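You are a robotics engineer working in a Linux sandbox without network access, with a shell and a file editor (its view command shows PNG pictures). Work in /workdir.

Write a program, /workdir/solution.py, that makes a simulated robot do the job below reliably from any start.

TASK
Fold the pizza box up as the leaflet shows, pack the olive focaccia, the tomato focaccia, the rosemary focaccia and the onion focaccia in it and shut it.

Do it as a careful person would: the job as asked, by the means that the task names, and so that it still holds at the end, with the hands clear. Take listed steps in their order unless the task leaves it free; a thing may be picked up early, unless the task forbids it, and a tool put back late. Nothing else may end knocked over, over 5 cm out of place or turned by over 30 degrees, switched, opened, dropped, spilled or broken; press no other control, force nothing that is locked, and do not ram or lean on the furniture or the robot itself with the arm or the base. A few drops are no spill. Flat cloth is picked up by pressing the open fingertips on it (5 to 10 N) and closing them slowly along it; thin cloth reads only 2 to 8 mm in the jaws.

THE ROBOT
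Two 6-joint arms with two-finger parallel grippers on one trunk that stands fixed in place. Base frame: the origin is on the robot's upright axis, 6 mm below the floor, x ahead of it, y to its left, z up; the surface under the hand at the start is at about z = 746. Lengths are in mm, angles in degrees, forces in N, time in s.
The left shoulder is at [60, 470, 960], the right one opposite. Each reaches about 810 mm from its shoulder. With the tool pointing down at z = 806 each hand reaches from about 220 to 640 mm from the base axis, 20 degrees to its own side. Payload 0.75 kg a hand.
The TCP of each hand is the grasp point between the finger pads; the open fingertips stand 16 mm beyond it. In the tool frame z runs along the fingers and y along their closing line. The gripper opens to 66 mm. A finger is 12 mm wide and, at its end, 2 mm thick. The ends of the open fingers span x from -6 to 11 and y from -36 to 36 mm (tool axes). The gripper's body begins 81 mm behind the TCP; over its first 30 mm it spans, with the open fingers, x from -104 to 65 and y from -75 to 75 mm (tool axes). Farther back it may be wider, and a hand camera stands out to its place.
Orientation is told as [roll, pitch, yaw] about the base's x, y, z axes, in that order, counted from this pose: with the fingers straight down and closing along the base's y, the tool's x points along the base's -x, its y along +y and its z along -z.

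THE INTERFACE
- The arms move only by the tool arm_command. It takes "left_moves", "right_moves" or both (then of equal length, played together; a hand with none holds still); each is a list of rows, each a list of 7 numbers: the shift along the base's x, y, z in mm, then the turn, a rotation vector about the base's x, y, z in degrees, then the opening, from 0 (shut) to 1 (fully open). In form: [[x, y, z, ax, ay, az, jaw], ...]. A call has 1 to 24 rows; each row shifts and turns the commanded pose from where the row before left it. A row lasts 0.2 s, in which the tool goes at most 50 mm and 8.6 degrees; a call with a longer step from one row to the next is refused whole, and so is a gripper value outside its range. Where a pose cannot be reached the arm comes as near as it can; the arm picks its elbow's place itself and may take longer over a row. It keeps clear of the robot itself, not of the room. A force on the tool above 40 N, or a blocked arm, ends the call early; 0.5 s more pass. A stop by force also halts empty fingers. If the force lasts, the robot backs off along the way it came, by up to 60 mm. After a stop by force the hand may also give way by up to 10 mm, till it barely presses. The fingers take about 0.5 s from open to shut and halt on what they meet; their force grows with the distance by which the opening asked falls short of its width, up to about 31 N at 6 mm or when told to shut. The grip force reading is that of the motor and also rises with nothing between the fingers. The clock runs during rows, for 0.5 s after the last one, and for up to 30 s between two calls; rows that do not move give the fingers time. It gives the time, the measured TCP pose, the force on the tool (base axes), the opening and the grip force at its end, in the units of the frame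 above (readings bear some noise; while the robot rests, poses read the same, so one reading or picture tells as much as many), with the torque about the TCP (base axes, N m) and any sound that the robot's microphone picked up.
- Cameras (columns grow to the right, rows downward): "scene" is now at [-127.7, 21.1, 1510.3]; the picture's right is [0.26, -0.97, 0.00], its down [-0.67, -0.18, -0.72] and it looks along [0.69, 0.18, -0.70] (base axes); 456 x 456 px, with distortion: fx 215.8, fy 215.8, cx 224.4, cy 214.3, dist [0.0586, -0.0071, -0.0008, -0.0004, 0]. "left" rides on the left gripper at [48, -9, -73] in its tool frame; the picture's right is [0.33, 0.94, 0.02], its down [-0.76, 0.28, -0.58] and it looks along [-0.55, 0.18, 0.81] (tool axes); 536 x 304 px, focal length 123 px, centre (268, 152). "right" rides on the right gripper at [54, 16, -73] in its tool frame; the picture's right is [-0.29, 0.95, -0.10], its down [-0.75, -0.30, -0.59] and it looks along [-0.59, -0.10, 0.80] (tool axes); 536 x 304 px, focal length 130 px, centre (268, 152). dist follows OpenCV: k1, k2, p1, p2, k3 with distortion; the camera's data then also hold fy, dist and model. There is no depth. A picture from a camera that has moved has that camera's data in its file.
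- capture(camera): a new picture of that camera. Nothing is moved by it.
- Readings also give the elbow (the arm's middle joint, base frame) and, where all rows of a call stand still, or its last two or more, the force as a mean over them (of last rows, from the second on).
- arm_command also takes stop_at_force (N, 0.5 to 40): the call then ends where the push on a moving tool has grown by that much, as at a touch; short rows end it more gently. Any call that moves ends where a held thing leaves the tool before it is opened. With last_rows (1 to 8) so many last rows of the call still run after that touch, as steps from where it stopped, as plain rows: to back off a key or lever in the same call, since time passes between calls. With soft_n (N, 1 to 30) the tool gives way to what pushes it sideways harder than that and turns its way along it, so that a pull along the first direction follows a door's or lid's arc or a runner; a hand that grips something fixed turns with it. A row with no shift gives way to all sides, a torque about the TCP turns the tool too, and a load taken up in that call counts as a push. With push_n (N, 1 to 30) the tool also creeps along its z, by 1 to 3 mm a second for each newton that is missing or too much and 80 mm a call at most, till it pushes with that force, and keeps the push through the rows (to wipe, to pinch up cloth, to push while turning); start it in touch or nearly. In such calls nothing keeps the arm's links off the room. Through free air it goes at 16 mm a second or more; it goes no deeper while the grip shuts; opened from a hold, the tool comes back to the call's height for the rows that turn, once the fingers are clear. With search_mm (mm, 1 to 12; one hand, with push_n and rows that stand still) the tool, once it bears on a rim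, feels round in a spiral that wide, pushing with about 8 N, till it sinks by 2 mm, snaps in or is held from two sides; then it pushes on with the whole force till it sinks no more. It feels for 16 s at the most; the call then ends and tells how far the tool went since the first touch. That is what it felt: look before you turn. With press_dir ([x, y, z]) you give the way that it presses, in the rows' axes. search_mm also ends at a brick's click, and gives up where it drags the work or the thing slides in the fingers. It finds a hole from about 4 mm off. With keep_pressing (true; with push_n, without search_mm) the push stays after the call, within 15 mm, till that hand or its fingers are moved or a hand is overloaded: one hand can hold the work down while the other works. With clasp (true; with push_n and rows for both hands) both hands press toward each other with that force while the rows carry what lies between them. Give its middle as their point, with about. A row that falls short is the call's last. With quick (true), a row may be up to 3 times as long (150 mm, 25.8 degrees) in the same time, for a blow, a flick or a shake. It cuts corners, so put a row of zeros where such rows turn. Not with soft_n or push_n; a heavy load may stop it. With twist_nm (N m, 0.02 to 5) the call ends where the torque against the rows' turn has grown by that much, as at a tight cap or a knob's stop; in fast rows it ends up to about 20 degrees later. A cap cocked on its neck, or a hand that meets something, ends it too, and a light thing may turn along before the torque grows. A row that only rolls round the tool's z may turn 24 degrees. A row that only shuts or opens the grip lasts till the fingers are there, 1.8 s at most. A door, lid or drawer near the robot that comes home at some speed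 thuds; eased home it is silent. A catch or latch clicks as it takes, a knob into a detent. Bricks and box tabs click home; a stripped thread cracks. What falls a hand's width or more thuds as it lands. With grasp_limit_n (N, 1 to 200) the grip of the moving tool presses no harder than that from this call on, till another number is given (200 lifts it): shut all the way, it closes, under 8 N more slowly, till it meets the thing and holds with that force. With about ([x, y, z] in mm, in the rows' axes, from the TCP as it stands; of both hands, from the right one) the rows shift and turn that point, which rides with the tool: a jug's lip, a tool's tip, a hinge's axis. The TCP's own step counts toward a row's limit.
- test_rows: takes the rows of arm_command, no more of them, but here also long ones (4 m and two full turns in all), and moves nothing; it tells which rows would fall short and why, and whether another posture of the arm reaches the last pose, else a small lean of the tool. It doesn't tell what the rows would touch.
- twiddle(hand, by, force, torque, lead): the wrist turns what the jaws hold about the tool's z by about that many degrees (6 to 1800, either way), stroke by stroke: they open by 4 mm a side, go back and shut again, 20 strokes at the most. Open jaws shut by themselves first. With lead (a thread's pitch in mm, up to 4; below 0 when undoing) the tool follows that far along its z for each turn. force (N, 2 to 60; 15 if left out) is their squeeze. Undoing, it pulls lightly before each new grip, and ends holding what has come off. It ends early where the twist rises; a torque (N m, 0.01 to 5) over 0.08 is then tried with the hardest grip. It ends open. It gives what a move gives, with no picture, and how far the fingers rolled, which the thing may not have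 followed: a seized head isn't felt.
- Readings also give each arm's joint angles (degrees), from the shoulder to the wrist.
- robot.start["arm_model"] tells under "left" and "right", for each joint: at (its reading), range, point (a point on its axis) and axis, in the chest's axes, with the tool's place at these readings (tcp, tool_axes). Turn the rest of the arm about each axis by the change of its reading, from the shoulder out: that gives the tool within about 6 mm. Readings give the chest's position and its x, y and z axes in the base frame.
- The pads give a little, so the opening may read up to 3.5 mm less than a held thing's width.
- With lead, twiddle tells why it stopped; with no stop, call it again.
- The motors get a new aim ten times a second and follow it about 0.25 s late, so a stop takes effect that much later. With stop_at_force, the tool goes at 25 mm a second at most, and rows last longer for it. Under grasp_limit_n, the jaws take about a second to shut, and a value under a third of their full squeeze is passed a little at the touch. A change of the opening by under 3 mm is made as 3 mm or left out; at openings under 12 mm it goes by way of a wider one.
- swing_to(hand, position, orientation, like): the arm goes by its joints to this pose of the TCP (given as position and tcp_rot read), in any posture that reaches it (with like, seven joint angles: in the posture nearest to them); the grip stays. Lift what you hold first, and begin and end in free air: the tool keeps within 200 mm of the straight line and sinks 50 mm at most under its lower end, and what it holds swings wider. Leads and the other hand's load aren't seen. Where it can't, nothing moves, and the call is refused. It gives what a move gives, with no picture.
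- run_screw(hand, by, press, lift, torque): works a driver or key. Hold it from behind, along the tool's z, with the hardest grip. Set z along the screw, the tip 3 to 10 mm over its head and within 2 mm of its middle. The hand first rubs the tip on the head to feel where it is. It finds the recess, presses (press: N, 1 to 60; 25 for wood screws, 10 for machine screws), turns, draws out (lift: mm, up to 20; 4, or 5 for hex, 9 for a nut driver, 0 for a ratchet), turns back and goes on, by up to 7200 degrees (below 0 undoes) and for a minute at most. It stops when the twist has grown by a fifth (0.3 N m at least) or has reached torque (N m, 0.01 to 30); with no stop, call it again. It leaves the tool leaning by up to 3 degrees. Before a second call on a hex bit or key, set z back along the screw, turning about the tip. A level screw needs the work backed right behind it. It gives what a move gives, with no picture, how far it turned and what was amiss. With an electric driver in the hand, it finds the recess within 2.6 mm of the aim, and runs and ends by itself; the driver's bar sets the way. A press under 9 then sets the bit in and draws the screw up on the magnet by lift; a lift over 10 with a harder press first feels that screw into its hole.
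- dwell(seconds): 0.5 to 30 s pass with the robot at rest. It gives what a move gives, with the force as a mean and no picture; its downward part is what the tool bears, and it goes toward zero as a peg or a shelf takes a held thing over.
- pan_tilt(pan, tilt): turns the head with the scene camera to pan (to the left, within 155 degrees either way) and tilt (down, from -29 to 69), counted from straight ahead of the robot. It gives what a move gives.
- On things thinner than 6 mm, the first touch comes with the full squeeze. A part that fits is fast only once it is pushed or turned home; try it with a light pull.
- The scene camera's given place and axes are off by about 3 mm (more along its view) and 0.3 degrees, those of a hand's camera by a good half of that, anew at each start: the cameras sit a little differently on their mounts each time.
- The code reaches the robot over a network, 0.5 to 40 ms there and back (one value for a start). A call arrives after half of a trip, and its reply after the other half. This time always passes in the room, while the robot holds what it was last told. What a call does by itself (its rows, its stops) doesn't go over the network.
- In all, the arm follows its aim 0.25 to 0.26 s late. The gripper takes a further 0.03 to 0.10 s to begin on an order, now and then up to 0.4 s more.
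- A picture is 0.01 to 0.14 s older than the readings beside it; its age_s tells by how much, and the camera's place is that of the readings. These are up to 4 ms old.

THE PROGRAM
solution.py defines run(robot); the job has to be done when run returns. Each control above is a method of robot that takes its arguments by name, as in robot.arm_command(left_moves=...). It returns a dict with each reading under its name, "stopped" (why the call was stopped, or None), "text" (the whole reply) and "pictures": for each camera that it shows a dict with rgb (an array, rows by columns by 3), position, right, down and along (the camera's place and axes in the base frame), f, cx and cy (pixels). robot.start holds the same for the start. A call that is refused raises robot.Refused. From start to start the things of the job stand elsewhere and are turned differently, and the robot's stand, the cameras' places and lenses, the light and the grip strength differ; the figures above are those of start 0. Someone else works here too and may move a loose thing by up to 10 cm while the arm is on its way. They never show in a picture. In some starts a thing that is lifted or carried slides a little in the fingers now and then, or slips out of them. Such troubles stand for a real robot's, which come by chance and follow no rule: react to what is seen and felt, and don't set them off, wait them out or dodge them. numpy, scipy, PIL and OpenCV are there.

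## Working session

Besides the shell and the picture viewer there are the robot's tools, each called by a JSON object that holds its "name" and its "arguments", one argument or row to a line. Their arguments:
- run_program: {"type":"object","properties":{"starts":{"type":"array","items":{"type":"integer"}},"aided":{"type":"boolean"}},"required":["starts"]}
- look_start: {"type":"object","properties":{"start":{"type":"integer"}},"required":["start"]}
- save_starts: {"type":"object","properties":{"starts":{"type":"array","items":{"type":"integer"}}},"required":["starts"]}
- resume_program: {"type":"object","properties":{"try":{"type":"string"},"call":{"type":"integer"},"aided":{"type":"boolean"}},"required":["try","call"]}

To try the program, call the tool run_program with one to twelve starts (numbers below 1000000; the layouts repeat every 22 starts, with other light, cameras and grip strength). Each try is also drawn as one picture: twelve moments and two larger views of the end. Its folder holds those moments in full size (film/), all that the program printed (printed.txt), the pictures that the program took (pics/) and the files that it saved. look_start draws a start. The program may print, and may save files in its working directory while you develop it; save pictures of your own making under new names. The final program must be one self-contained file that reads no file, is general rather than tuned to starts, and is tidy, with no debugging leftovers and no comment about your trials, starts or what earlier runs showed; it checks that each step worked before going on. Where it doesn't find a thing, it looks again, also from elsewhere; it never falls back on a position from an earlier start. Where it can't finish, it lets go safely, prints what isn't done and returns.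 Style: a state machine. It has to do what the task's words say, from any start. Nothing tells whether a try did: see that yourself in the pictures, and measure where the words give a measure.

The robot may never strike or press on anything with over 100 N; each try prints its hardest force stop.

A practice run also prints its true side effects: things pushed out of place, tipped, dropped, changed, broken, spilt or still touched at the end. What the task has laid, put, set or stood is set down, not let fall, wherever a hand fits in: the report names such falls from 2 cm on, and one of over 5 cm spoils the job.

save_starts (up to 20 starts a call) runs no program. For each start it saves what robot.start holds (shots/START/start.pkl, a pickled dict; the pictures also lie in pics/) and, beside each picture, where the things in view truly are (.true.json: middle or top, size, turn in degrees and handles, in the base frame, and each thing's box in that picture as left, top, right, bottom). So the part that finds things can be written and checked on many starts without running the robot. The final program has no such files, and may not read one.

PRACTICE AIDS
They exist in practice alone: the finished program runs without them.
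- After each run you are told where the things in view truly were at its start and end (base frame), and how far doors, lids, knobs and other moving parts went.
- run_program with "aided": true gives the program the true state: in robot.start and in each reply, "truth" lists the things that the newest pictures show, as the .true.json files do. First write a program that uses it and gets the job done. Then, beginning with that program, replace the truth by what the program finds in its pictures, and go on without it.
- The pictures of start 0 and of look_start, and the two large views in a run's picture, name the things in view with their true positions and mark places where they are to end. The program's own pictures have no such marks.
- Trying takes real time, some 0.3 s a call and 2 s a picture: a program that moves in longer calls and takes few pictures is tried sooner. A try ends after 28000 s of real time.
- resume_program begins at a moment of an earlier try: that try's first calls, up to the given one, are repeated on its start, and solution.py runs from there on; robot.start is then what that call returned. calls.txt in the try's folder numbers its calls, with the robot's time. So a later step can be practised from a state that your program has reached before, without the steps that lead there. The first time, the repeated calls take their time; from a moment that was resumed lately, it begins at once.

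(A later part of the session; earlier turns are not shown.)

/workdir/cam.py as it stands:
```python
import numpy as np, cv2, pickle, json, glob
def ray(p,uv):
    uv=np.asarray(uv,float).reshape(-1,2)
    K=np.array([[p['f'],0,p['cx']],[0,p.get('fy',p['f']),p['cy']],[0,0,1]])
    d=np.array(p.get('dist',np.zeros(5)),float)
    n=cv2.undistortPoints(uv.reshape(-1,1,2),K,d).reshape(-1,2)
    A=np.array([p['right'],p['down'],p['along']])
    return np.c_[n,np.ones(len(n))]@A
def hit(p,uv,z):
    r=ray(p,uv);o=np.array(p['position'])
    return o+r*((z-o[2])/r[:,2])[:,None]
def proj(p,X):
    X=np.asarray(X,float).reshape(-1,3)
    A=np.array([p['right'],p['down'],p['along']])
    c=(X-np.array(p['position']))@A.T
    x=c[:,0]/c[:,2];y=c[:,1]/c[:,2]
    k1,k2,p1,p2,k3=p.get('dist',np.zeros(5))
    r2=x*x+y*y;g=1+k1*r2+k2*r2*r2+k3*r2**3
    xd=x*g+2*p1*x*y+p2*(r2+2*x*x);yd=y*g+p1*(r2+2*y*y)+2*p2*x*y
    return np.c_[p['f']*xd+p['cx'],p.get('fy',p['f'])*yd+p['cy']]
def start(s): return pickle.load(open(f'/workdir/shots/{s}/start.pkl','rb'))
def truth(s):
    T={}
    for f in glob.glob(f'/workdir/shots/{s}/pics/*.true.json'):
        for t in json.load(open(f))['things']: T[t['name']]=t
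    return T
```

View /workdir/pics/m.png

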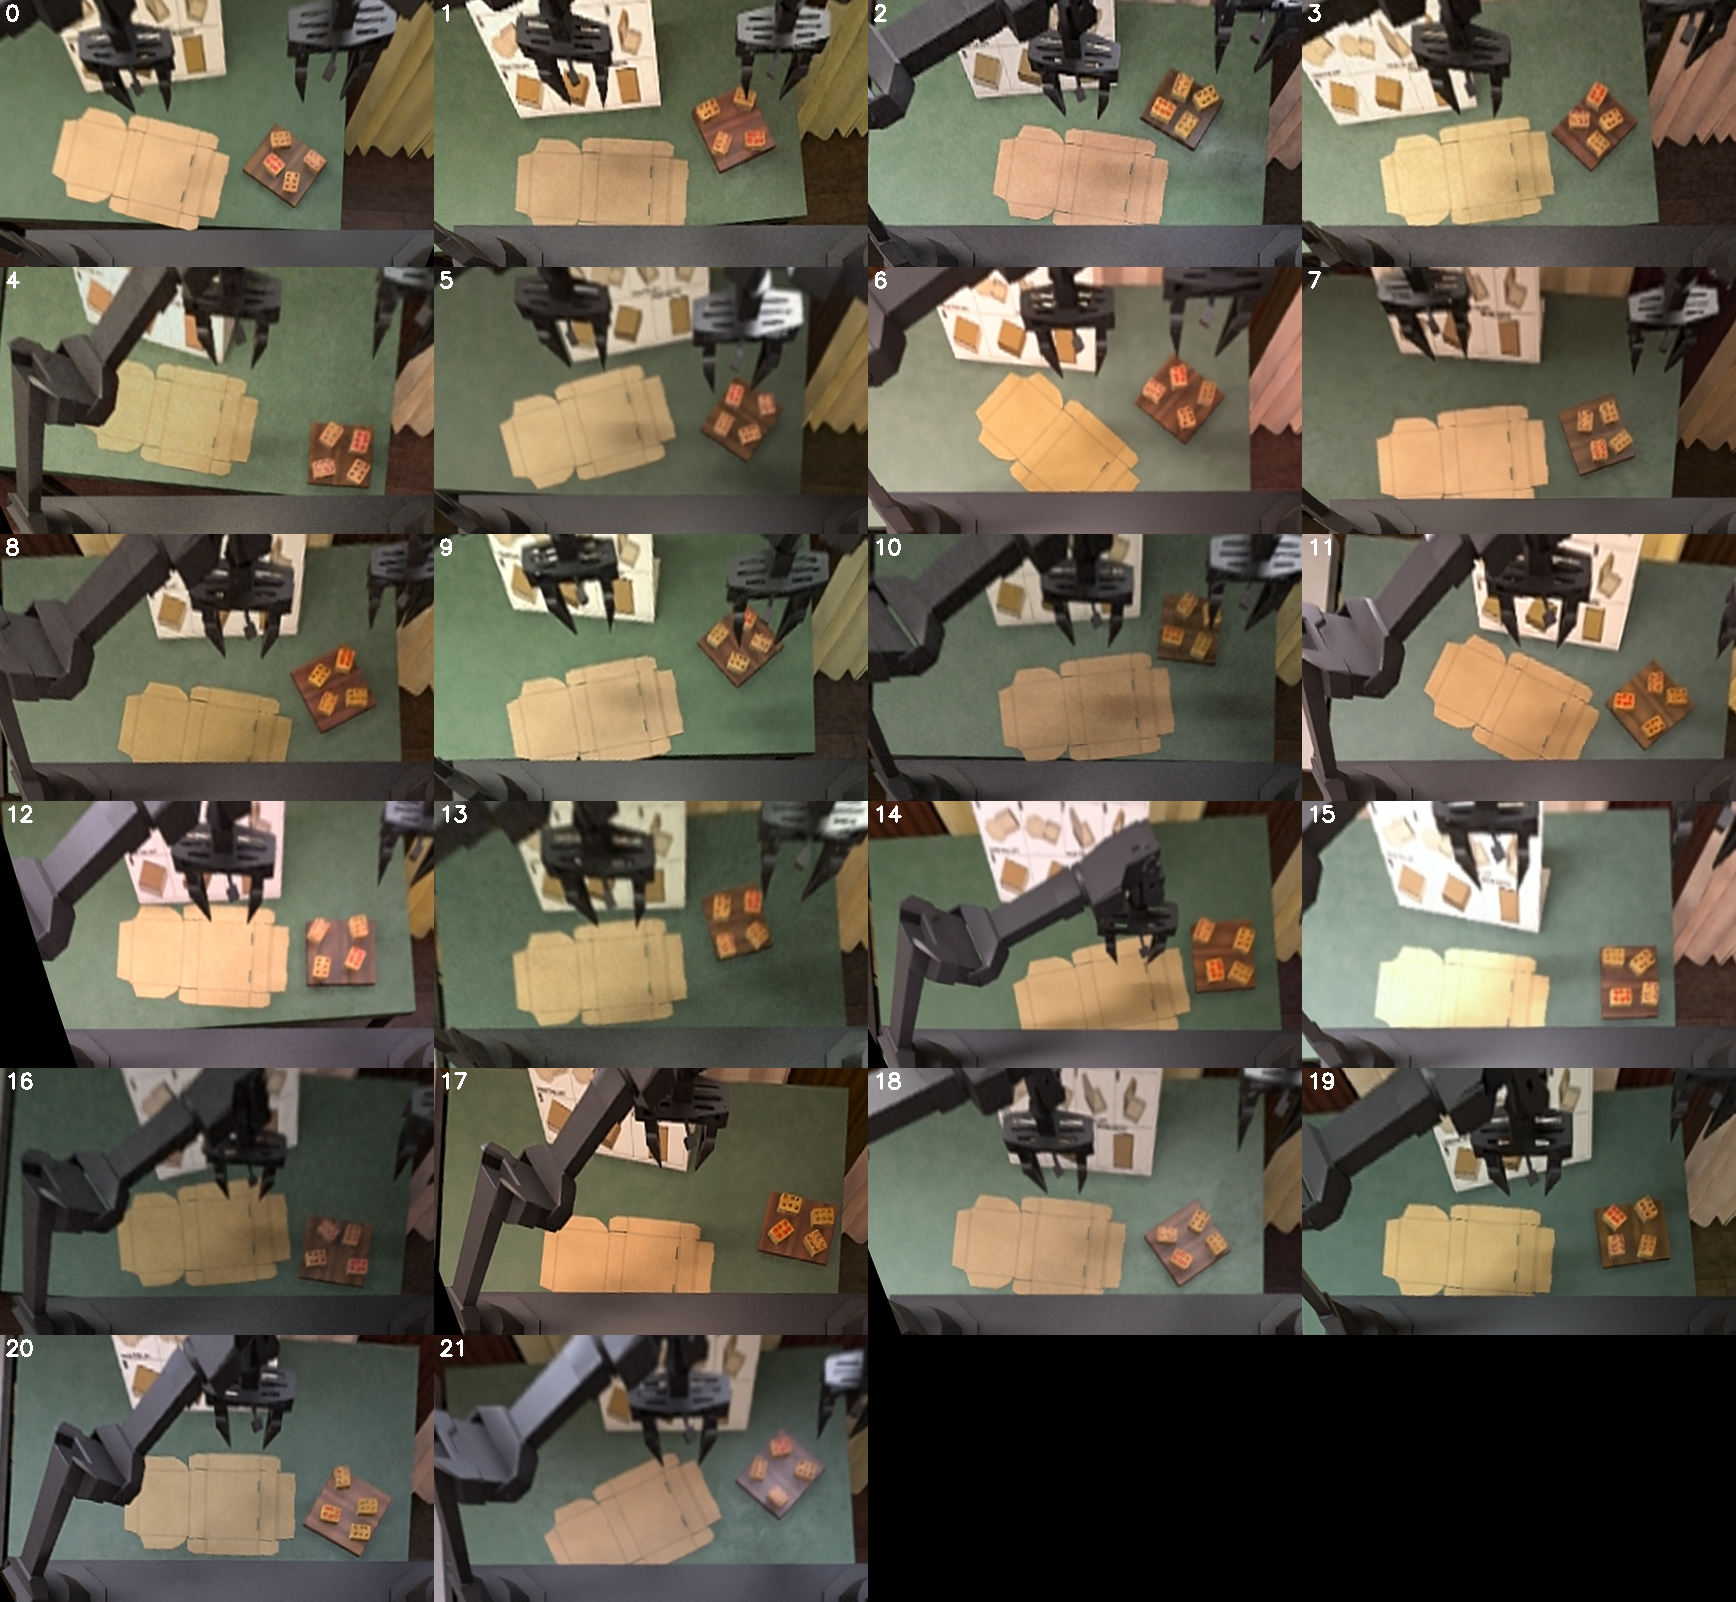

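```bash
cd /workdir && cat > lib0.py <<'E'
import numpy as np, pickle
from scipy.spatial.transform import Rotation as Rot
R0=np.diag([-1.,1,-1])
def rpy2R(r): return Rot.from_euler('xyz',r,degrees=True).as_matrix()@R0
def R2rpy(R): return Rot.from_matrix(R@R0).as_euler('xyz',degrees=True)
np.set_printoptions(precision=1,suppress=True,linewidth=200)
class Bot:
    def __init__(s,robot):
        s.r=robot; s.last=robot.start
        s.cmd={h:s.pose(h) for h in('left','right')}
    def pose(s,h): return np.array(s.last[h+'_position'],float),rpy2R(s.last[h+'_tcp_rot'])
    def go(s,h,p,rpy,jaw=1,v=40,w=8,**kw):
        p0,Ra=s.cmd[h]; Rb=rpy2R(rpy)
        d=np.array(p,float)-p0; rv=Rot.from_matrix(Rb@Ra.T).as_rotvec(degrees=True)
        n=int(max(1,np.ceil(np.linalg.norm(d)/v),np.ceil(np.linalg.norm(rv)/w)))
        rows=[[*map(float,d/n),*map(float,rv/n),jaw]]*n
        for i in range(0,n,24):
            s.last=s.r.arm_command(**{h+'_moves':rows[i:i+24]},**kw)
        s.cmd[h]=(np.array(p,float),Rb)
        print('go',h,p,rpy,'->',s.last[h+'_position'],s.last[h+'_tcp_rot'],s.last[h+'_force'],s.last['stopped'],s.last['t'],list(s.last['pictures']))
E
cat lib0.py > solution.py; cat >> solution.py <<'E'
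def run(robot):
    b=Bot(robot)
    b.go('left',[480,350,1000],[0,-45,0])
    print(b.last['text'])
    print(robot.capture(camera='left')['text'])
    for y,z in [(400,1020),(270,1020),(150,1020),(150,900),(270,900),(400,900),(400,820),(270,820),(150,820)]:
        b.go('left',[590-(y-270)*0.137+(z-820)*.15,y,z],[0,-35,0])
        robot.capture(camera='left')
    b.go('left',[450,270,900],[0,0,0])
    for y in (560,400,250,100):
        b.go('left',[340,y,870],[0,25,0])
        robot.capture(camera='left')
    b.go('left',[300,500,1100],[0,0,0])
    print(robot.pan_tilt(pan=20,tilt=55)['text'])
    robot.capture(camera='scene')
    print(robot.test_rows(left_moves=[[400,0,-300,0,0,0,1]])['text'])
E
```

```text
(no output)
```

{"name": "run_program", "arguments": {
  "starts": [0],
  "aided": true
}}

```text
start 0: the program ran to its end; ended at 27 s after 33 calls; force stops 0; side effects: none; picture: runs/003_start0/film.png
truly, at the start (base frame, mm): pizza box middle [386.0, 265.0, 748.0], turned -14.0 degrees; olive focaccia middle [342.0, -114.0, 770.0], turned -11.0 degrees; pizza box inside top [387.0, 267.0, 749.0], turned -14.0 degrees; tomato focaccia middle [394.0, -64.0, 770.0], turned 48.0 degrees; rosemary focaccia middle [465.0, -84.0, 770.0], turned -84.0 degrees; onion focaccia middle [404.0, -181.0, 770.0], turned -129.0 degrees; pizza box front wall middle [361.0, 163.0, 748.0], turned to -0.0 degrees (shut 90.0, open 0.0); pizza box wall top middle [354.0, 136.0, 748.0], turned to -0.0 degrees (shut 90.0, open 0.0); pizza box inner wall middle [348.0, 110.0, 748.0], turned to -0.0 degrees (shut 90.0, open 0.0); pizza box left front ear middle [239.0, 191.0, 748.0], turned to -0.0 degrees (shut 90.0, open 0.0); pizza box left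 side middle [264.0, 295.0, 748.0], turned to 0.0 degrees (shut 90.0, open 0.0); pizza box right front ear middle [483.0, 131.0, 748.0], turned to -0.0 degrees (shut 90.0, open 0.0); pizza box right side middle [508.0, 235.0, 748.0], turned to 0.0 degrees (shut 90.0, open 0.0); pizza box back wall middle [412.0, 368.0, 748.0], turned to -0.0 degrees (shut 90.0, open 0.0); serving board middle [404.0, -99.0, 753.0], turned 144.0 degrees; pizza box left back ear middle [290.0, 397.0, 748.0], turned to 0.0 degrees (shut 90.0, open 0.0)
truly, at the end (base frame, mm): pizza box middle [386.0, 265.0, 748.0], turned -14.0 degrees; olive focaccia middle [342.0, -114.0, 770.0], turned -11.0 degrees; pizza box inside top [387.0, 267.0, 749.0], turned -14.0 degrees; tomato focaccia middle [394.0, -64.0, 770.0], turned 48.0 degrees; rosemary focaccia middle [465.0, -84.0, 770.0], turned -84.0 degrees; onion focaccia middle [404.0, -181.0, 770.0], turned -129.0 degrees; serving board middle [404.0, -99.0, 753.0], turned 144.0 degrees; pizza box left lid wing middle [324.0, 496.0, 748.0], turned to 0.0 degrees (shut 90.0, open 0.0); pizza box left back ear middle [290.0, 397.0, 748.0], turned to 0.0 degrees (shut 90.0, open 0.0); pizza box lid middle [436.0, 466.0, 748.0], turned to 0.0 degrees (shut 90.0, open 0.0); pizza box inner wall middle [348.0, 110.0, 748.0], turned to -0.0 degrees (shut 90.0, open 0.0); pizza box lid flap middle [458.0, 559.0, 748.0], turned to 0.0 degrees (shut 90.0, open 0.0); pizza box back wall middle [412.0, 368.0, 748.0], turned to -0.0 degrees (shut 90.0, open 0.0); pizza box wall top middle [354.0, 136.0, 748.0], turned to -0.0 degrees (shut 90.0, open 0.0); pizza box left side middle [264.0, 295.0, 748.0], turned to 0.0 degrees (shut 90.0, open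 0.0); pizza box front wall middle [361.0, 163.0, 748.0], turned to -0.0 degrees (shut 90.0, open 0.0)
truly, parts that move: pizza box front wall turns from 90 (shut) to 0 (open) degrees: -0 at the start, -0 to -0 on the way, -0 at the end; pizza box wall top turns from 90 (shut) to 0 (open) degrees: -0 at the start, -0 to -0 on the way, -0 at the end; pizza box inner wall turns from 90 (shut) to 0 (open) degrees: -0 at the start, -0 to -0 on the way, -0 at the end; pizza box left front ear turns from 90 (shut) to 0 (open) degrees: -0 at the start, -0 to -0 on the way, -0 at the end; pizza box left side turns from 90 (shut) to 0 (open) degrees: 0 at the start, 0 to 0 on the way, 0 at the end; pizza box right front ear turns from 90 (shut) to 0 (open) degrees: -0 at the start, -0 to -0 on the way, -0 at the end; pizza box right side turns from 90 (shut) to 0 (open) degrees: 0 at the start, 0 to 0 on the way, 0 at the end; pizza box back wall turns from 90 (shut) to 0 (open) degrees: -0 at the start, -0 to -0 on the way, -0 at the end
 3.4 []
go left [620.0, 270, 1020] [0, -35, 0] -> [618.8, 270.2, 1012.6] [-0.4, -34.4, -0.5] [-4.3, 1.1, -1.2] None 4.7 []
go left [636.44, 150, 1020] [0, -35, 0] -> [636.0, 151.5, 1014.5] [-0.3, -34.6, -0.3] [-5.8, 2.1, -1.3] None 6.1 []
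go left [618.44, 150, 900] [0, -35, 0] -> [617.5, 154.1, 887.2] [0.4, -34.0, -0.4] [1.3, -0.2, -0.5] None 7.5 []
go left [602.0, 270, 900] [0, -35, 0] -> [599.4, 268.7, 886.3] [0.0, -33.9, -0.1] [3.9, -2.1, -0.7] None 8.9 []
go left [584.19, 400, 900] [0, -35, 0] -> [581.7, 399.3, 888.4] [-0.6, -33.9, 0.0] [3.3, -1.3, 0.0] None 10.2 []
go left [572.19, 400, 820] [0, -35, 0] -> [570.7, 401.2, 822.9] [-1.0, -35.2, 0.5] [0.4, 0.2, 0.7] None 11.4 []
go left [590.0, 270, 820] [0, -35, 0] -> [585.6, 270.3, 818.0] [-0.2, -34.7, -0.7] [-3.2, 1.3, 1.4] None 12.8 []
go left [606.44, 150, 820] [0, -35, 0] -> [602.2, 152.5, 813.0] [0.0, -34.7, -0.5] [-3.8, 3.5, 0.0] None 14.2 []
go left [450, 270, 900] [0, 0, 0] -> [448.8, 268.3, 893.8] [0.0, 0.2, -0.1] [2.8, -2.5, -1.2] None 16.0 []
go left [340, 560, 870] [0, 25, 0] -> [338.9, 555.9, 875.2] [-0.9, 23.7, 0.3] [-0.2, 0.4, 0.6] None 18.1 []
go left [340, 400, 870] [0, 25, 0] -> [335.3, 401.9, 873.3] [-0.7, 24.8, -0.3] [-3.1, 0.3, -0.5] None 19.5 []
go left [340, 250, 870] [0, 25, 0] -> [336.4, 253.6, 871.6] [-0.2, 24.6, -0.1] [-2.1, 1.5, 0.2] None 20.9 []
go left [340, 100, 870] [0, 25, 0] -> [338.1, 102.6, 869.0] [0.1, 24.5, 0.1] [-1.1, 3.3, -0.2] None 22.3 []
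go left [300, 500, 1100] [0, 0, 0] -> [298.3, 496.8, 1098.7] [-0.9, 0.8, -0.1] [0.6, -0.5, -1.4] None 25.4 []
t: 26.5
left_position: [297.9, 497.9, 1099.2]
left_tcp_rot: [-1.0, 0.7, -0.1]
left_force: [-0.3, -0.8, -2.0]
left_torque: [0.03, -0.06, 0.04]
left_grip_width: 66.0
left_grip_force: 0.1
left_joint angles: [-7.4, -21.6, 0.0, 104.3, 0.9, 98.1, -7.4]
left_elbow: [6.0, 463.1, 1261.0]
right_position: [330.9, -121.5, 1051.0]
right_tcp_rot: [-0.9, 1.0, 0.4]
right_force: [1.5, 0.0, 0.3]
right_torque: [-0.05, 0.01, 0.0]
right_grip_width: 66.0
right_grip_force: 0.1
right_joint angles: [52.0, 17.5, 0.0, 68.2, 0.3, 95.6, 51.6]
right_elbow: [149.8, -353.9, 1228.1]
chest position: [-0.1, 0.0, 959.9]
chest axes: [[1.0, 0.0, 0.0], [0.0, 1.0, 0.0], [0.0, 0.0, 1.0]]
head pan, tilt: [20.0, 54.9]
left hand would fall short: row 1 (row 1: joint 2 at its end (1 is at the shoulder); short by 46.0 mm and 0.0 degrees; no clear posture reaches the last pose from here; it does with the tool turned by [0.0, -30.0, 0.0] degrees about the base axes)
```

```bash
cd /workdir && ls -R runs/003_start0 | head -80; cat runs/003_start0/calls.txt; head -60 runs/003_start0/printed.txt; python3 -c "
from PIL import Image
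import glob
fs=sorted(glob.glob('runs/003_start0/pics/*left.png'));print(fs)
W=Image.new('RGB',(536*3,304*5))
for i,f in enumerate(fs[:15]):
    W.paste(Image.open(f).rotate(180),(536*(i%3),304*(i//3)))
W.save('pics/m.png')
"
```

```text
runs/003_start0:
calls.txt
film
film.png
pics
printed.txt
solution.py

runs/003_start0/film:
00_0s.png
01_6s.png
02_6s.png
03_11s.png
04_11s.png
05_18s.png
06_18s.png
07_25s.png
08_25s.png
09_27s.png
10_27s.png
11_27s.png

runs/003_start0/pics:
000_left.json
000_left.png
000_right.json
000_right.png
000_scene.json
000_scene.png
002_left.json
002_left.png
004_left.json
004_left.png
006_left.json
006_left.png
009_left.json
009_left.png
011_left.json
011_left.png
013_left.json
013_left.png
015_left.json
015_left.png
018_left.json
018_left.png
020_left.json
020_left.png
022_left.json
022_left.png
026_left.json
026_left.png
028_left.json
028_left.png
030_left.json
030_left.png
032_left.json
032_left.png
036_scene.json
036_scene.png
1 1.8 s arm_command
2 1.8 s capture
3 3.4 s arm_command
4 3.4 s capture
5 4.7 s arm_command
6 4.8 s capture
7 6.1 s arm_command
8 6.1 s capture
9 7.5 s arm_command
10 7.5 s capture
11 8.9 s arm_command
12 8.9 s capture
13 10.2 s arm_command
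14 10.3 s capture
15 11.4 s arm_command
16 11.5 s capture
17 12.8 s arm_command
18 12.8 s capture
19 14.2 s arm_command
20 14.2 s capture
21 16.0 s arm_command
22 18.1 s arm_command
23 18.1 s capture
24 19.5 s arm_command
25 19.5 s capture
26 20.9 s arm_command
27 20.9 s capture
28 22.3 s arm_command
29 22.3 s capture
30 25.4 s arm_command
31 26.5 s pan_tilt
32 26.5 s capture
33 26.6 s test_rows
go left [480, 350, 1000] [0, -45, 0] -> [480.0, 347.4, 997.6] [0.1, -44.4, -0.6] [2.1, -1.5, 0.4] None 1.8 []
t: 1.8
left_position: [480.0, 347.4, 997.6]
left_tcp_rot: [0.1, -44.4, -0.6]
left_force: [2.1, -1.5, 0.4]
left_torque: [0.05, 0.04, 0.01]
left_grip_width: 66.0
left_grip_force: 0.2
left_joint angles: [23.4, -5.2, 0.0, 119.6, -35.2, 28.2, 48.6]
left_elbow: [89.0, 456.9, 1264.0]
right_position: [330.9, -121.5, 1051.0]
right_tcp_rot: [-0.9, 1.0, 0.4]
right_force: [0.3, 1.7, 1.2]
right_torque: [-0.03, 0.02, -0.05]
right_grip_width: 66.0
right_grip_force: 0.1
right_joint angles: [52.0, 17.5, 0.0, 68.2, 0.3, 95.6, 51.6]
right_elbow: [149.8, -353.9, 1228.1]
left joints allow a turn about the tool's z of: [220.0, -120.0]
chest position: [-0.1, 0.0, 959.9]
chest axes: [[1.0, 0.0, 0.0], [0.0, 1.0, 0.0], [0.0, 0.0, 1.0]]
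head pan, tilt: [14.9, 44.1]
taken
go left [602.19, 400, 1020] [0, -35, 0] -> [599.1, 396.7, 1015.4] [-0.6, -34.5, -0.3] [-3.0, 0.1, -1.1] None 3.4 []
go left [620.0, 270, 1020] [0, -35, 0] -> [618.8, 270.2, 1012.6] [-0.4, -34.4, -0.5] [-4.3, 1.1, -1.2] None 4.7 []
go left [636.44, 150, 1020] [0, -35, 0] -> [636.0, 151.5, 1014.5] [-0.3, -34.6, -0.3] [-5.8, 2.1, -1.3] None 6.1 []
go left [618.44, 150, 900] [0, -35, 0] -> [617.5, 154.1, 887.2] [0.4, -34.0, -0.4] [1.3, -0.2, -0.5] None 7.5 []
go left [602.0, 270, 900] [0, -35, 0] -> [599.4, 268.7, 886.3] [0.0, -33.9, -0.1] [3.9, -2.1, -0.7] None 8.9 []
go left [584.19, 400, 900] [0, -35, 0] -> [581.7, 399.3, 888.4] [-0.6, -33.9, 0.0] [3.3, -1.3, 0.0] None 10.2 []
go left [572.19, 400, 820] [0, -35, 0] -> [570.7, 401.2, 822.9] [-1.0, -35.2, 0.5] [0.4, 0.2, 0.7] None 11.4 []
go left [590.0, 270, 820] [0, -35, 0] -> [585.6, 270.3, 818.0] [-0.2, -34.7, -0.7] [-3.2, 1.3, 1.4] None 12.8 []
go left [606.44, 150, 820] [0, -35, 0] -> [602.2, 152.5, 813.0] [0.0, -34.7, -0.5] [-3.8, 3.5, 0.0] None 14.2 []
go left [450, 270, 900] [0, 0, 0] -> [448.8, 268.3, 893.8] [0.0, 0.2, -0.1] [2.8, -2.5, -1.2] None 16.0 []
go left [340, 560, 870] [0, 25, 0] -> [338.9, 555.9, 875.2] [-0.9, 23.7, 0.3] [-0.2, 0.4, 0.6] None 18.1 []
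go left [340, 400, 870] [0, 25, 0] -> [335.3, 401.9, 873.3] [-0.7, 24.8, -0.3] [-3.1, 0.3, -0.5] None 19.5 []
go left [340, 250, 870] [0, 25, 0] -> [336.4, 253.6, 871.6] [-0.2, 24.6, -0.1] [-2.1, 1.5, 0.2] None 20.9 []
go left [340, 100, 870] [0, 25, 0] -> [338.1, 102.6, 869.0] [0.1, 24.5, 0.1] [-1.1, 3.3, -0.2] None 22.3 []
go left [300, 500, 1100] [0, 0, 0] -> [298.3, 496.8, 1098.7] [-0.9, 0.8, -0.1] [0.6, -0.5, -1.4] None 25.4 []
t: 26.5
left_position: [297.9, 497.9, 1099.2]
left_tcp_rot: [-1.0, 0.7, -0.1]
left_force: [-0.3, -0.8, -2.0]
left_torque: [0.03, -0.06, 0.04]
left_grip_width: 66.0
left_grip_force: 0.1
left_joint angles: [-7.4, -21.6, 0.0, 104.3, 0.9, 98.1, -7.4]
left_elbow: [6.0, 463.1, 1261.0]
right_position: [330.9, -121.5, 1051.0]
right_tcp_rot: [-0.9, 1.0, 0.4]
right_force: [1.5, 0.0, 0.3]
right_torque: [-0.05, 0.01, 0.0]
right_grip_width: 66.0
right_grip_force: 0.1
right_joint angles: [52.0, 17.5, 0.0, 68.2, 0.3, 95.6, 51.6]
right_elbow: [149.8, -353.9, 1228.1]
chest position: [-0.1, 0.0, 959.9]
chest axes: [[1.0, 0.0, 0.0], [0.0, 1.0, 0.0], [0.0, 0.0, 1.0]]
head pan, tilt: [20.0, 54.9]
left hand would fall short: row 1 (row 1: joint 2 at its end (1 is at the shoulder); short by 46.0 mm and 0.0 degrees; no clear posture reaches the last pose from here; it does with the tool turned by [0.0, -30.0, 0.0] degrees about the base axes)
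['runs/003_start0/pics/000_left.png', 'runs/003_start0/pics/002_left.png', 'runs/003_start0/pics/004_left.png', 'runs/003_start0/pics/006_left.png', 'runs/003_start0/pics/009_left.png', 'runs/003_start0/pics/011_left.png', 'runs/003_start0/pics/013_left.png', 'runs/003_start0/pics/015_left.png', 'runs/003_start0/pics/018_left.png', 'runs/003_start0/pics/020_left.png', 'runs/003_start0/pics/022_left.png', 'runs/003_start0/pics/026_left.png', 'runs/003_start0/pics/028_left.png', 'runs/003_start0/pics/030_left.png', 'runs/003_start0/pics/032_left.png']
```

View /workdir/pics/m.png

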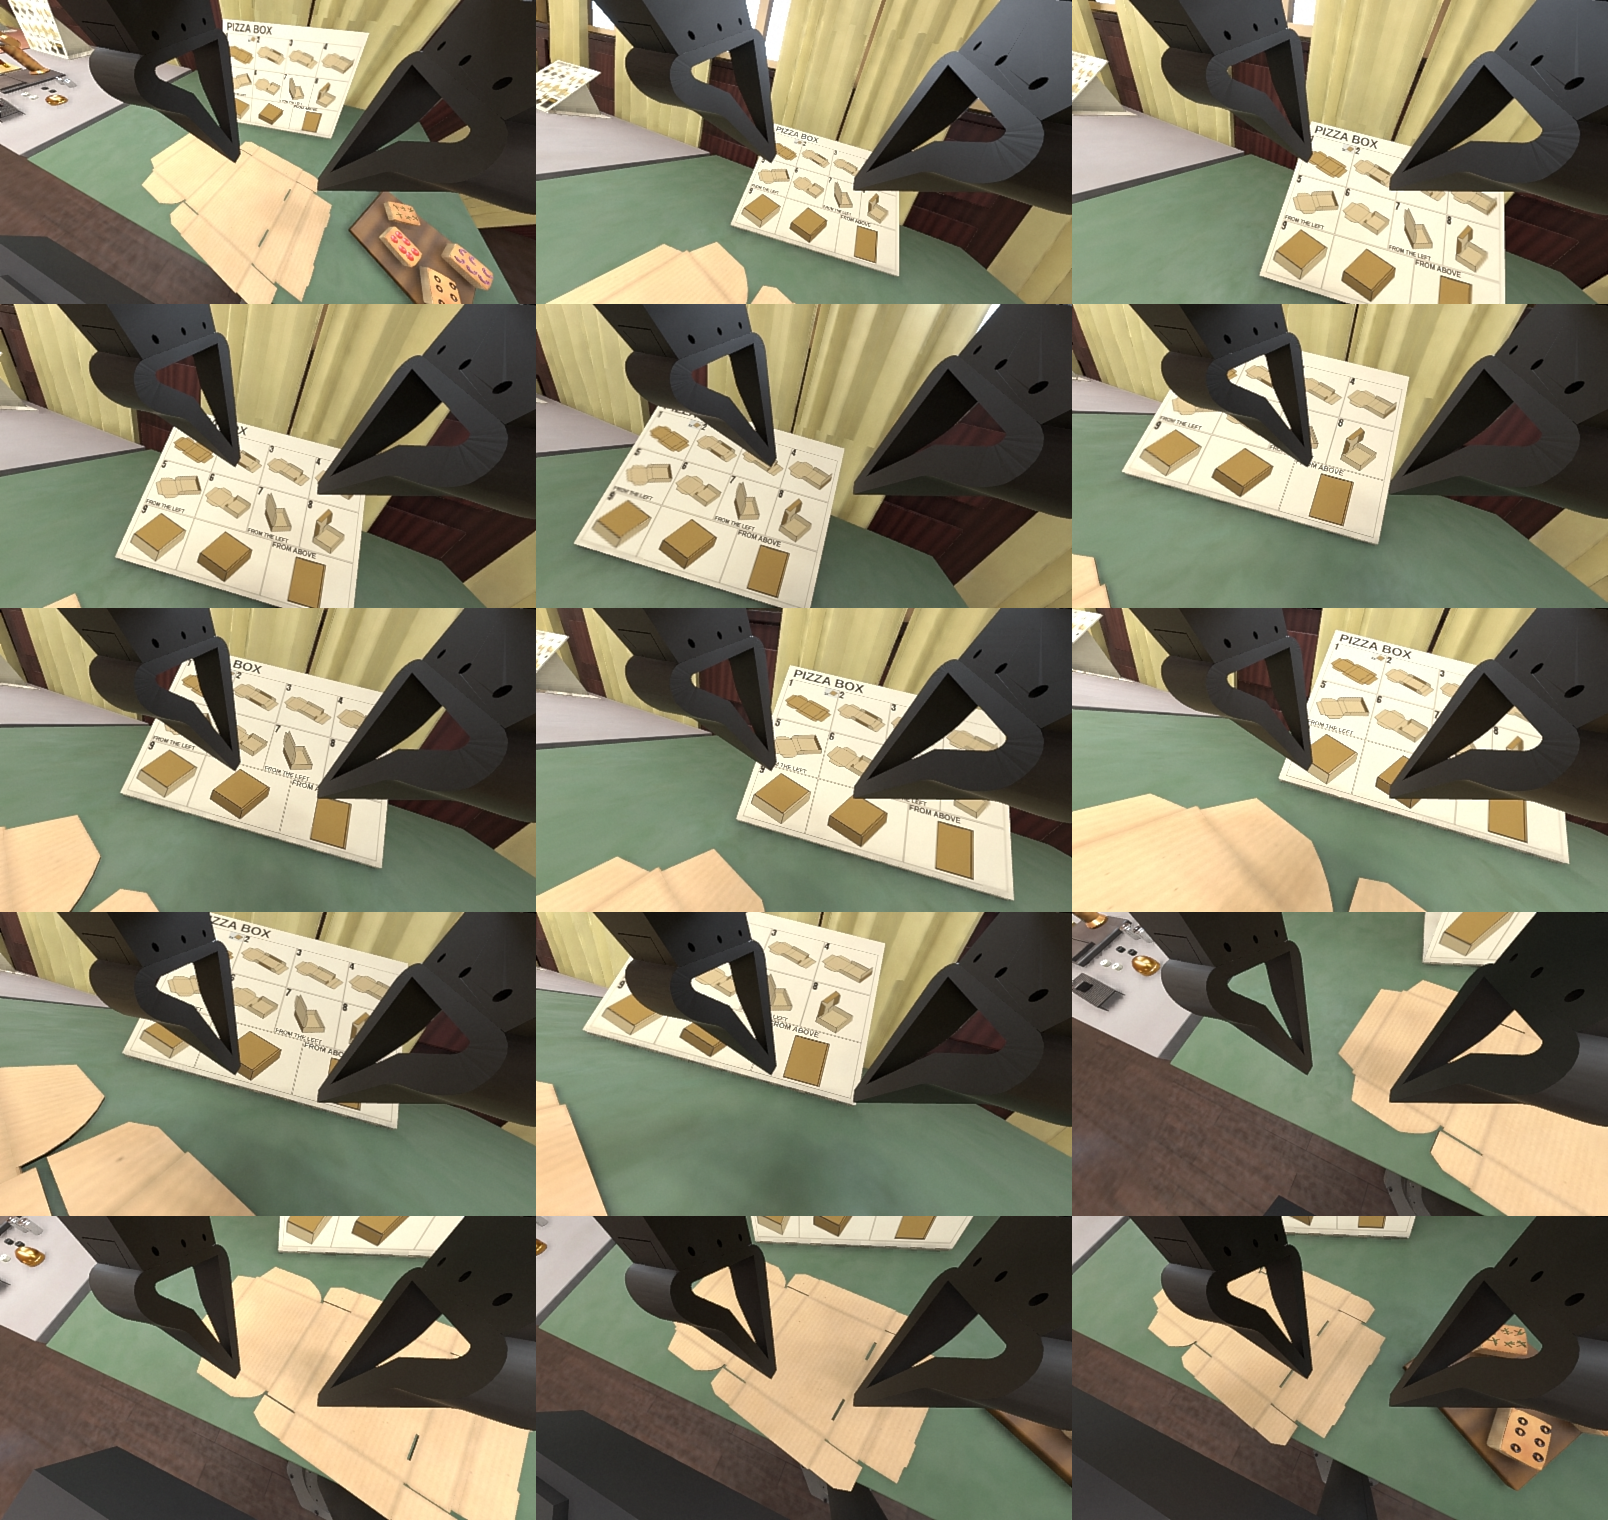

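View /workdir/runs/003_start0/film.png

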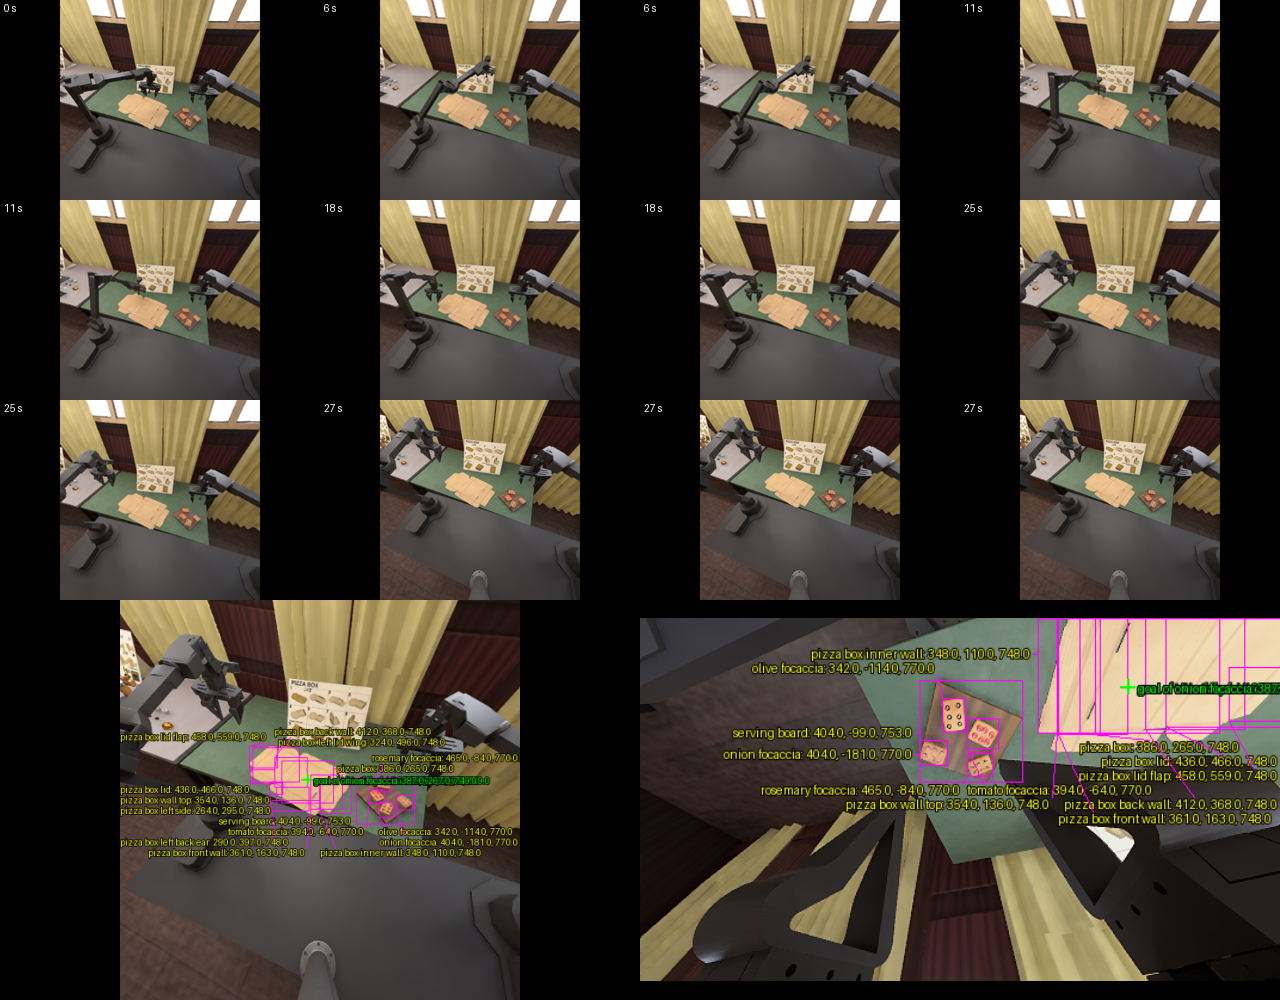

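```bash
cd /workdir && cat >> cam.py <<'E'
from PIL import Image
def load(f):
    p=json.load(open(f.replace('.png','.json')));p['rgb']=np.array(Image.open(f).convert('RGB'));return p
def tri(obs):
    A=np.zeros((3,3));b=np.zeros(3)
    for p,uv in obs:
        r=ray(p,uv)[0];r/=np.linalg.norm(r);M=np.eye(3)-np.outer(r,r);A+=M;b+=M@np.array(p['position'])
    return np.linalg.solve(A,b)
E
python3 -c "
from cam import *
D='runs/003_start0/pics/'
L=lambda n:load(D+n+'_left.png')
f=lambda u,v:(535-u%536,303-v%304)
print('tr',tri([(L('009'),f(843,447)),(L('011'),f(1408,376)),(L('022'),f(884,943)),(L('000'),f(368,33))]))
print('tl',tri([(L('015'),f(790,666)),(L('018'),f(1335,630)),(L('000'),f(223,20)),(L('004'),f(1311,122))]))
print('bl',tri([(L('015'),f(737,820)),(L('006'),f(116,558)),(L('022'),f(583,1030)),(L('004'),f(1260,275))]))
print('br',tri([(L('015'),f(1013,898)),(L('011'),f(1378,543)),(L('022'),f(854,1104)),(L('000'),f(334,139))]))
"

```

```text
tr [813.62888715 105.65414924 991.15106006]
tl [778.77180451 511.79825169 997.47185211]
bl [612.42968181 485.72926184 761.81681553]
br [674.45670272  83.6713702  743.98374306]
```

```bash
cd /workdir && cat lib0.py > solution.py; cat >> solution.py <<'E'
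def run(robot):
    b=Bot(robot)
    bl=np.array([615,488,750.]);br=np.array([675,80,750.]);tl=np.array([772,512,995.])
    n=np.array([-0.83,-0.125,0.54])
    b.go('left',[600,400,1050],[0,-30,0])
    for v,us in [(0.80,(.15,.38,.62,.85)),(0.53,(.85,.62,.38,.15)),(0.25,(.17,.5,.83))]:
        for u in us:
            b.go('left',bl+u*(br-bl)+(v+.07)*(tl-bl)+n*38,[0,-35,8])
            robot.capture(camera='left')
E
```

```text
(no output)
```

{"name": "run_program", "arguments": {
  "starts": [0],
  "aided": true
}}

```text
start 0: the program ran to its end; ended at 15 s after 23 calls; force stops 0; side effects: none; picture: runs/004_start0/film.png
truly, at the start (base frame, mm): pizza box middle [386.0, 265.0, 748.0], turned -14.0 degrees; olive focaccia middle [342.0, -114.0, 770.0], turned -11.0 degrees; pizza box inside top [387.0, 267.0, 749.0], turned -14.0 degrees; tomato focaccia middle [394.0, -64.0, 770.0], turned 48.0 degrees; rosemary focaccia middle [465.0, -84.0, 770.0], turned -84.0 degrees; onion focaccia middle [404.0, -181.0, 770.0], turned -129.0 degrees; pizza box front wall middle [361.0, 163.0, 748.0], turned to -0.0 degrees (shut 90.0, open 0.0); pizza box wall top middle [354.0, 136.0, 748.0], turned to -0.0 degrees (shut 90.0, open 0.0); pizza box inner wall middle [348.0, 110.0, 748.0], turned to -0.0 degrees (shut 90.0, open 0.0); pizza box left front ear middle [239.0, 191.0, 748.0], turned to -0.0 degrees (shut 90.0, open 0.0); pizza box left side middle [264.0, 295.0, 748.0], turned to 0.0 degrees (shut 90.0, open 0.0); pizza box right front ear middle [483.0, 131.0, 748.0], turned to -0.0 degrees (shut 90.0, open 0.0); pizza box right side middle [508.0, 235.0, 748.0], turned to 0.0 degrees (shut 90.0, open 0.0); pizza box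 back wall middle [412.0, 368.0, 748.0], turned to -0.0 degrees (shut 90.0, open 0.0); serving board middle [404.0, -99.0, 753.0], turned 144.0 degrees; pizza box left back ear middle [290.0, 397.0, 748.0], turned to 0.0 degrees (shut 90.0, open 0.0)
truly, at the end (base frame, mm): pizza box middle [386.0, 265.0, 748.0], turned -14.0 degrees; olive focaccia middle [342.0, -114.0, 770.0], turned -11.0 degrees; pizza box inside top [387.0, 267.0, 749.0], turned -14.0 degrees; tomato focaccia middle [394.0, -64.0, 770.0], turned 48.0 degrees; rosemary focaccia middle [465.0, -84.0, 770.0], turned -84.0 degrees; onion focaccia middle [404.0, -181.0, 770.0], turned -129.0 degrees; leaflet middle [748.0, 296.0, 879.0], turned -83.0 degrees; pizza box right back ear middle [533.0, 337.0, 748.0], turned to 0.0 degrees (shut 90.0, open 0.0); pizza box right lid wing middle [548.0, 441.0, 748.0], turned to 0.0 degrees (shut 90.0, open 0.0); pizza box right side middle [508.0, 235.0, 748.0], turned to 0.0 degrees (shut 90.0, open 0.0); pizza box back wall middle [412.0, 368.0, 748.0], turned to -0.0 degrees (shut 90.0, open 0.0); pizza box lid middle [436.0, 466.0, 748.0], turned to 0.0 degrees (shut 90.0, open 0.0); pizza box right front ear middle [483.0, 131.0, 748.0], turned to -0.0 degrees (shut 90.0, open 0.0); pizza box lid flap middle [458.0, 559.0, 748.0], turned to 0.0 degrees (shut 90.0, open 0.0); serving board middle [404.0, -99.0, 753.0], turned 144.0 degrees; pizza box front wall middle [361.0, 163.0, 748.0], turned to -0.0 degrees (shut 90.0, open 0.0)
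truly, parts that move: pizza box front wall turns from 90 (shut) to 0 (open) degrees: -0 at the start, -0 to -0 on the way, -0 at the end; pizza box wall top turns from 90 (shut) to 0 (open) degrees: -0 at the start, -0 to -0 on the way, -0 at the end; pizza box inner wall turns from 90 (shut) to 0 (open) degrees: -0 at the start, -0 to -0 on the way, -0 at the end; pizza box left front ear turns from 90 (shut) to 0 (open) degrees: -0 at the start, -0 to -0 on the way, -0 at the end; pizza box left side turns from 90 (shut) to 0 (open) degrees: 0 at the start, 0 to 0 on the way, 0 at the end; pizza box right front ear turns from 90 (shut) to 0 (open) degrees: -0 at the start, -0 to -0 on the way, -0 at the end; pizza box right side turns from 90 (shut) to 0 (open) degrees: 0 at the start, 0 to 0 on the way, 0 at the end; pizza box back wall turns from 90 (shut) to 0 (open) degrees: -0 at the start, -0 to -0 on the way, -0 at the end
go left [600, 400, 1050] [0, -30, 0] -> [596.8, 399.3, 1046.1] [-0.4, -29.1, -0.2] [-3.7, -0.1, -0.6] None 2.4 []
go left [729.1 442.9 983.7] [0, -35, 8] -> [727.3, 438.7, 976.2] [-0.5, -34.3, 7.3] [-5.8, 0.4, -1.2] None 3.7 []
go left [742.9 349.1 983.7] [0, -35, 8] -> [737.6, 364.1, 974.0] [-0.2, -34.2, 6.9] [-2.9, 0.0, 0.1] None 4.9 []
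go left [757.3 251.2 983.7] [0, -35, 8] -> [737.6, 364.1, 973.0] [-0.2, -34.2, 7.3] [-1.9, 0.5, 0.0] None 5.7 []
go left [771.1 157.3 983.7] [0, -35, 8] -> [736.8, 359.5, 972.8] [-0.2, -34.1, 7.2] [-2.0, 0.1, 1.5] None 6.5 []
go left [728.7 150.8 917.5] [0, -35, 8] -> [690.6, 358.8, 895.2] [0.4, -32.9, 7.5] [6.8, -1.2, -0.7] None 7.8 []
go left [714.9 244.7 917.5] [0, -35, 8] -> [678.2, 450.1, 897.6] [-0.3, -33.5, 7.9] [5.2, 0.1, -1.7] None 8.9 []
go left [700.5 342.6 917.5] [0, -35, 8] -> [663.6, 546.8, 900.8] [-0.8, -33.4, 8.1] [4.9, 1.1, -0.2] None 10.1 []
go left [686.7 436.4 917.5] [0, -35, 8] -> [647.6, 637.0, 909.6] [-1.1, -34.0, 8.3] [-2.8, -1.2, -1.3] None 11.3 []
go left [643.9 421.6 848.9] [0, -35, 8] -> [606.2, 622.1, 836.0] [-1.4, -33.5, 8.2] [4.1, 0.8, -2.7] None 12.5 []
go left [663.7 286.9 848.9] [0, -35, 8] -> [624.6, 491.5, 836.0] [-0.7, -33.7, 7.8] [2.5, 0.3, -0.8] None 13.8 []
go left [683.5 152.3 848.9] [0, -35, 8] -> [641.0, 359.6, 845.8] [-0.2, -34.4, 7.4] [-4.0, 1.6, 0.5] None 15.2 []
```

```bash
cd /workdir && python3 -c "
from cam import *
d=start(1);p=d['pictures']['scene']
print(hit(p,[(569-456,183),(663-456,175)],739))
d=start(12);p=d['pictures']['scene']
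Image.fromarray(p['rgb']).save('pics/a.png')
import glob
fs=sorted(glob.glob('runs/004_start0/pics/*left.png'));print(fs)
W=Image.new('RGB',(536*3,304*6))
for i,f in enumerate([fs[1],fs[5]]):
    W.paste(Image.open(f).rotate(180).resize((536*3,304*3),Image.LANCZOS),(0,304*3*i))
W.save('pics/m.png')
"

```

```text
[[549.73175357 512.17360792 739.        ]
 [584.72022413  73.90803625 739.        ]]
['runs/004_start0/pics/000_left.png', 'runs/004_start0/pics/003_left.png', 'runs/004_start0/pics/005_left.png', 'runs/004_start0/pics/008_left.png', 'runs/004_start0/pics/010_left.png', 'runs/004_start0/pics/012_left.png', 'runs/004_start0/pics/014_left.png', 'runs/004_start0/pics/016_left.png', 'runs/004_start0/pics/019_left.png', 'runs/004_start0/pics/021_left.png', 'runs/004_start0/pics/023_left.png', 'runs/004_start0/pics/025_left.png']
```

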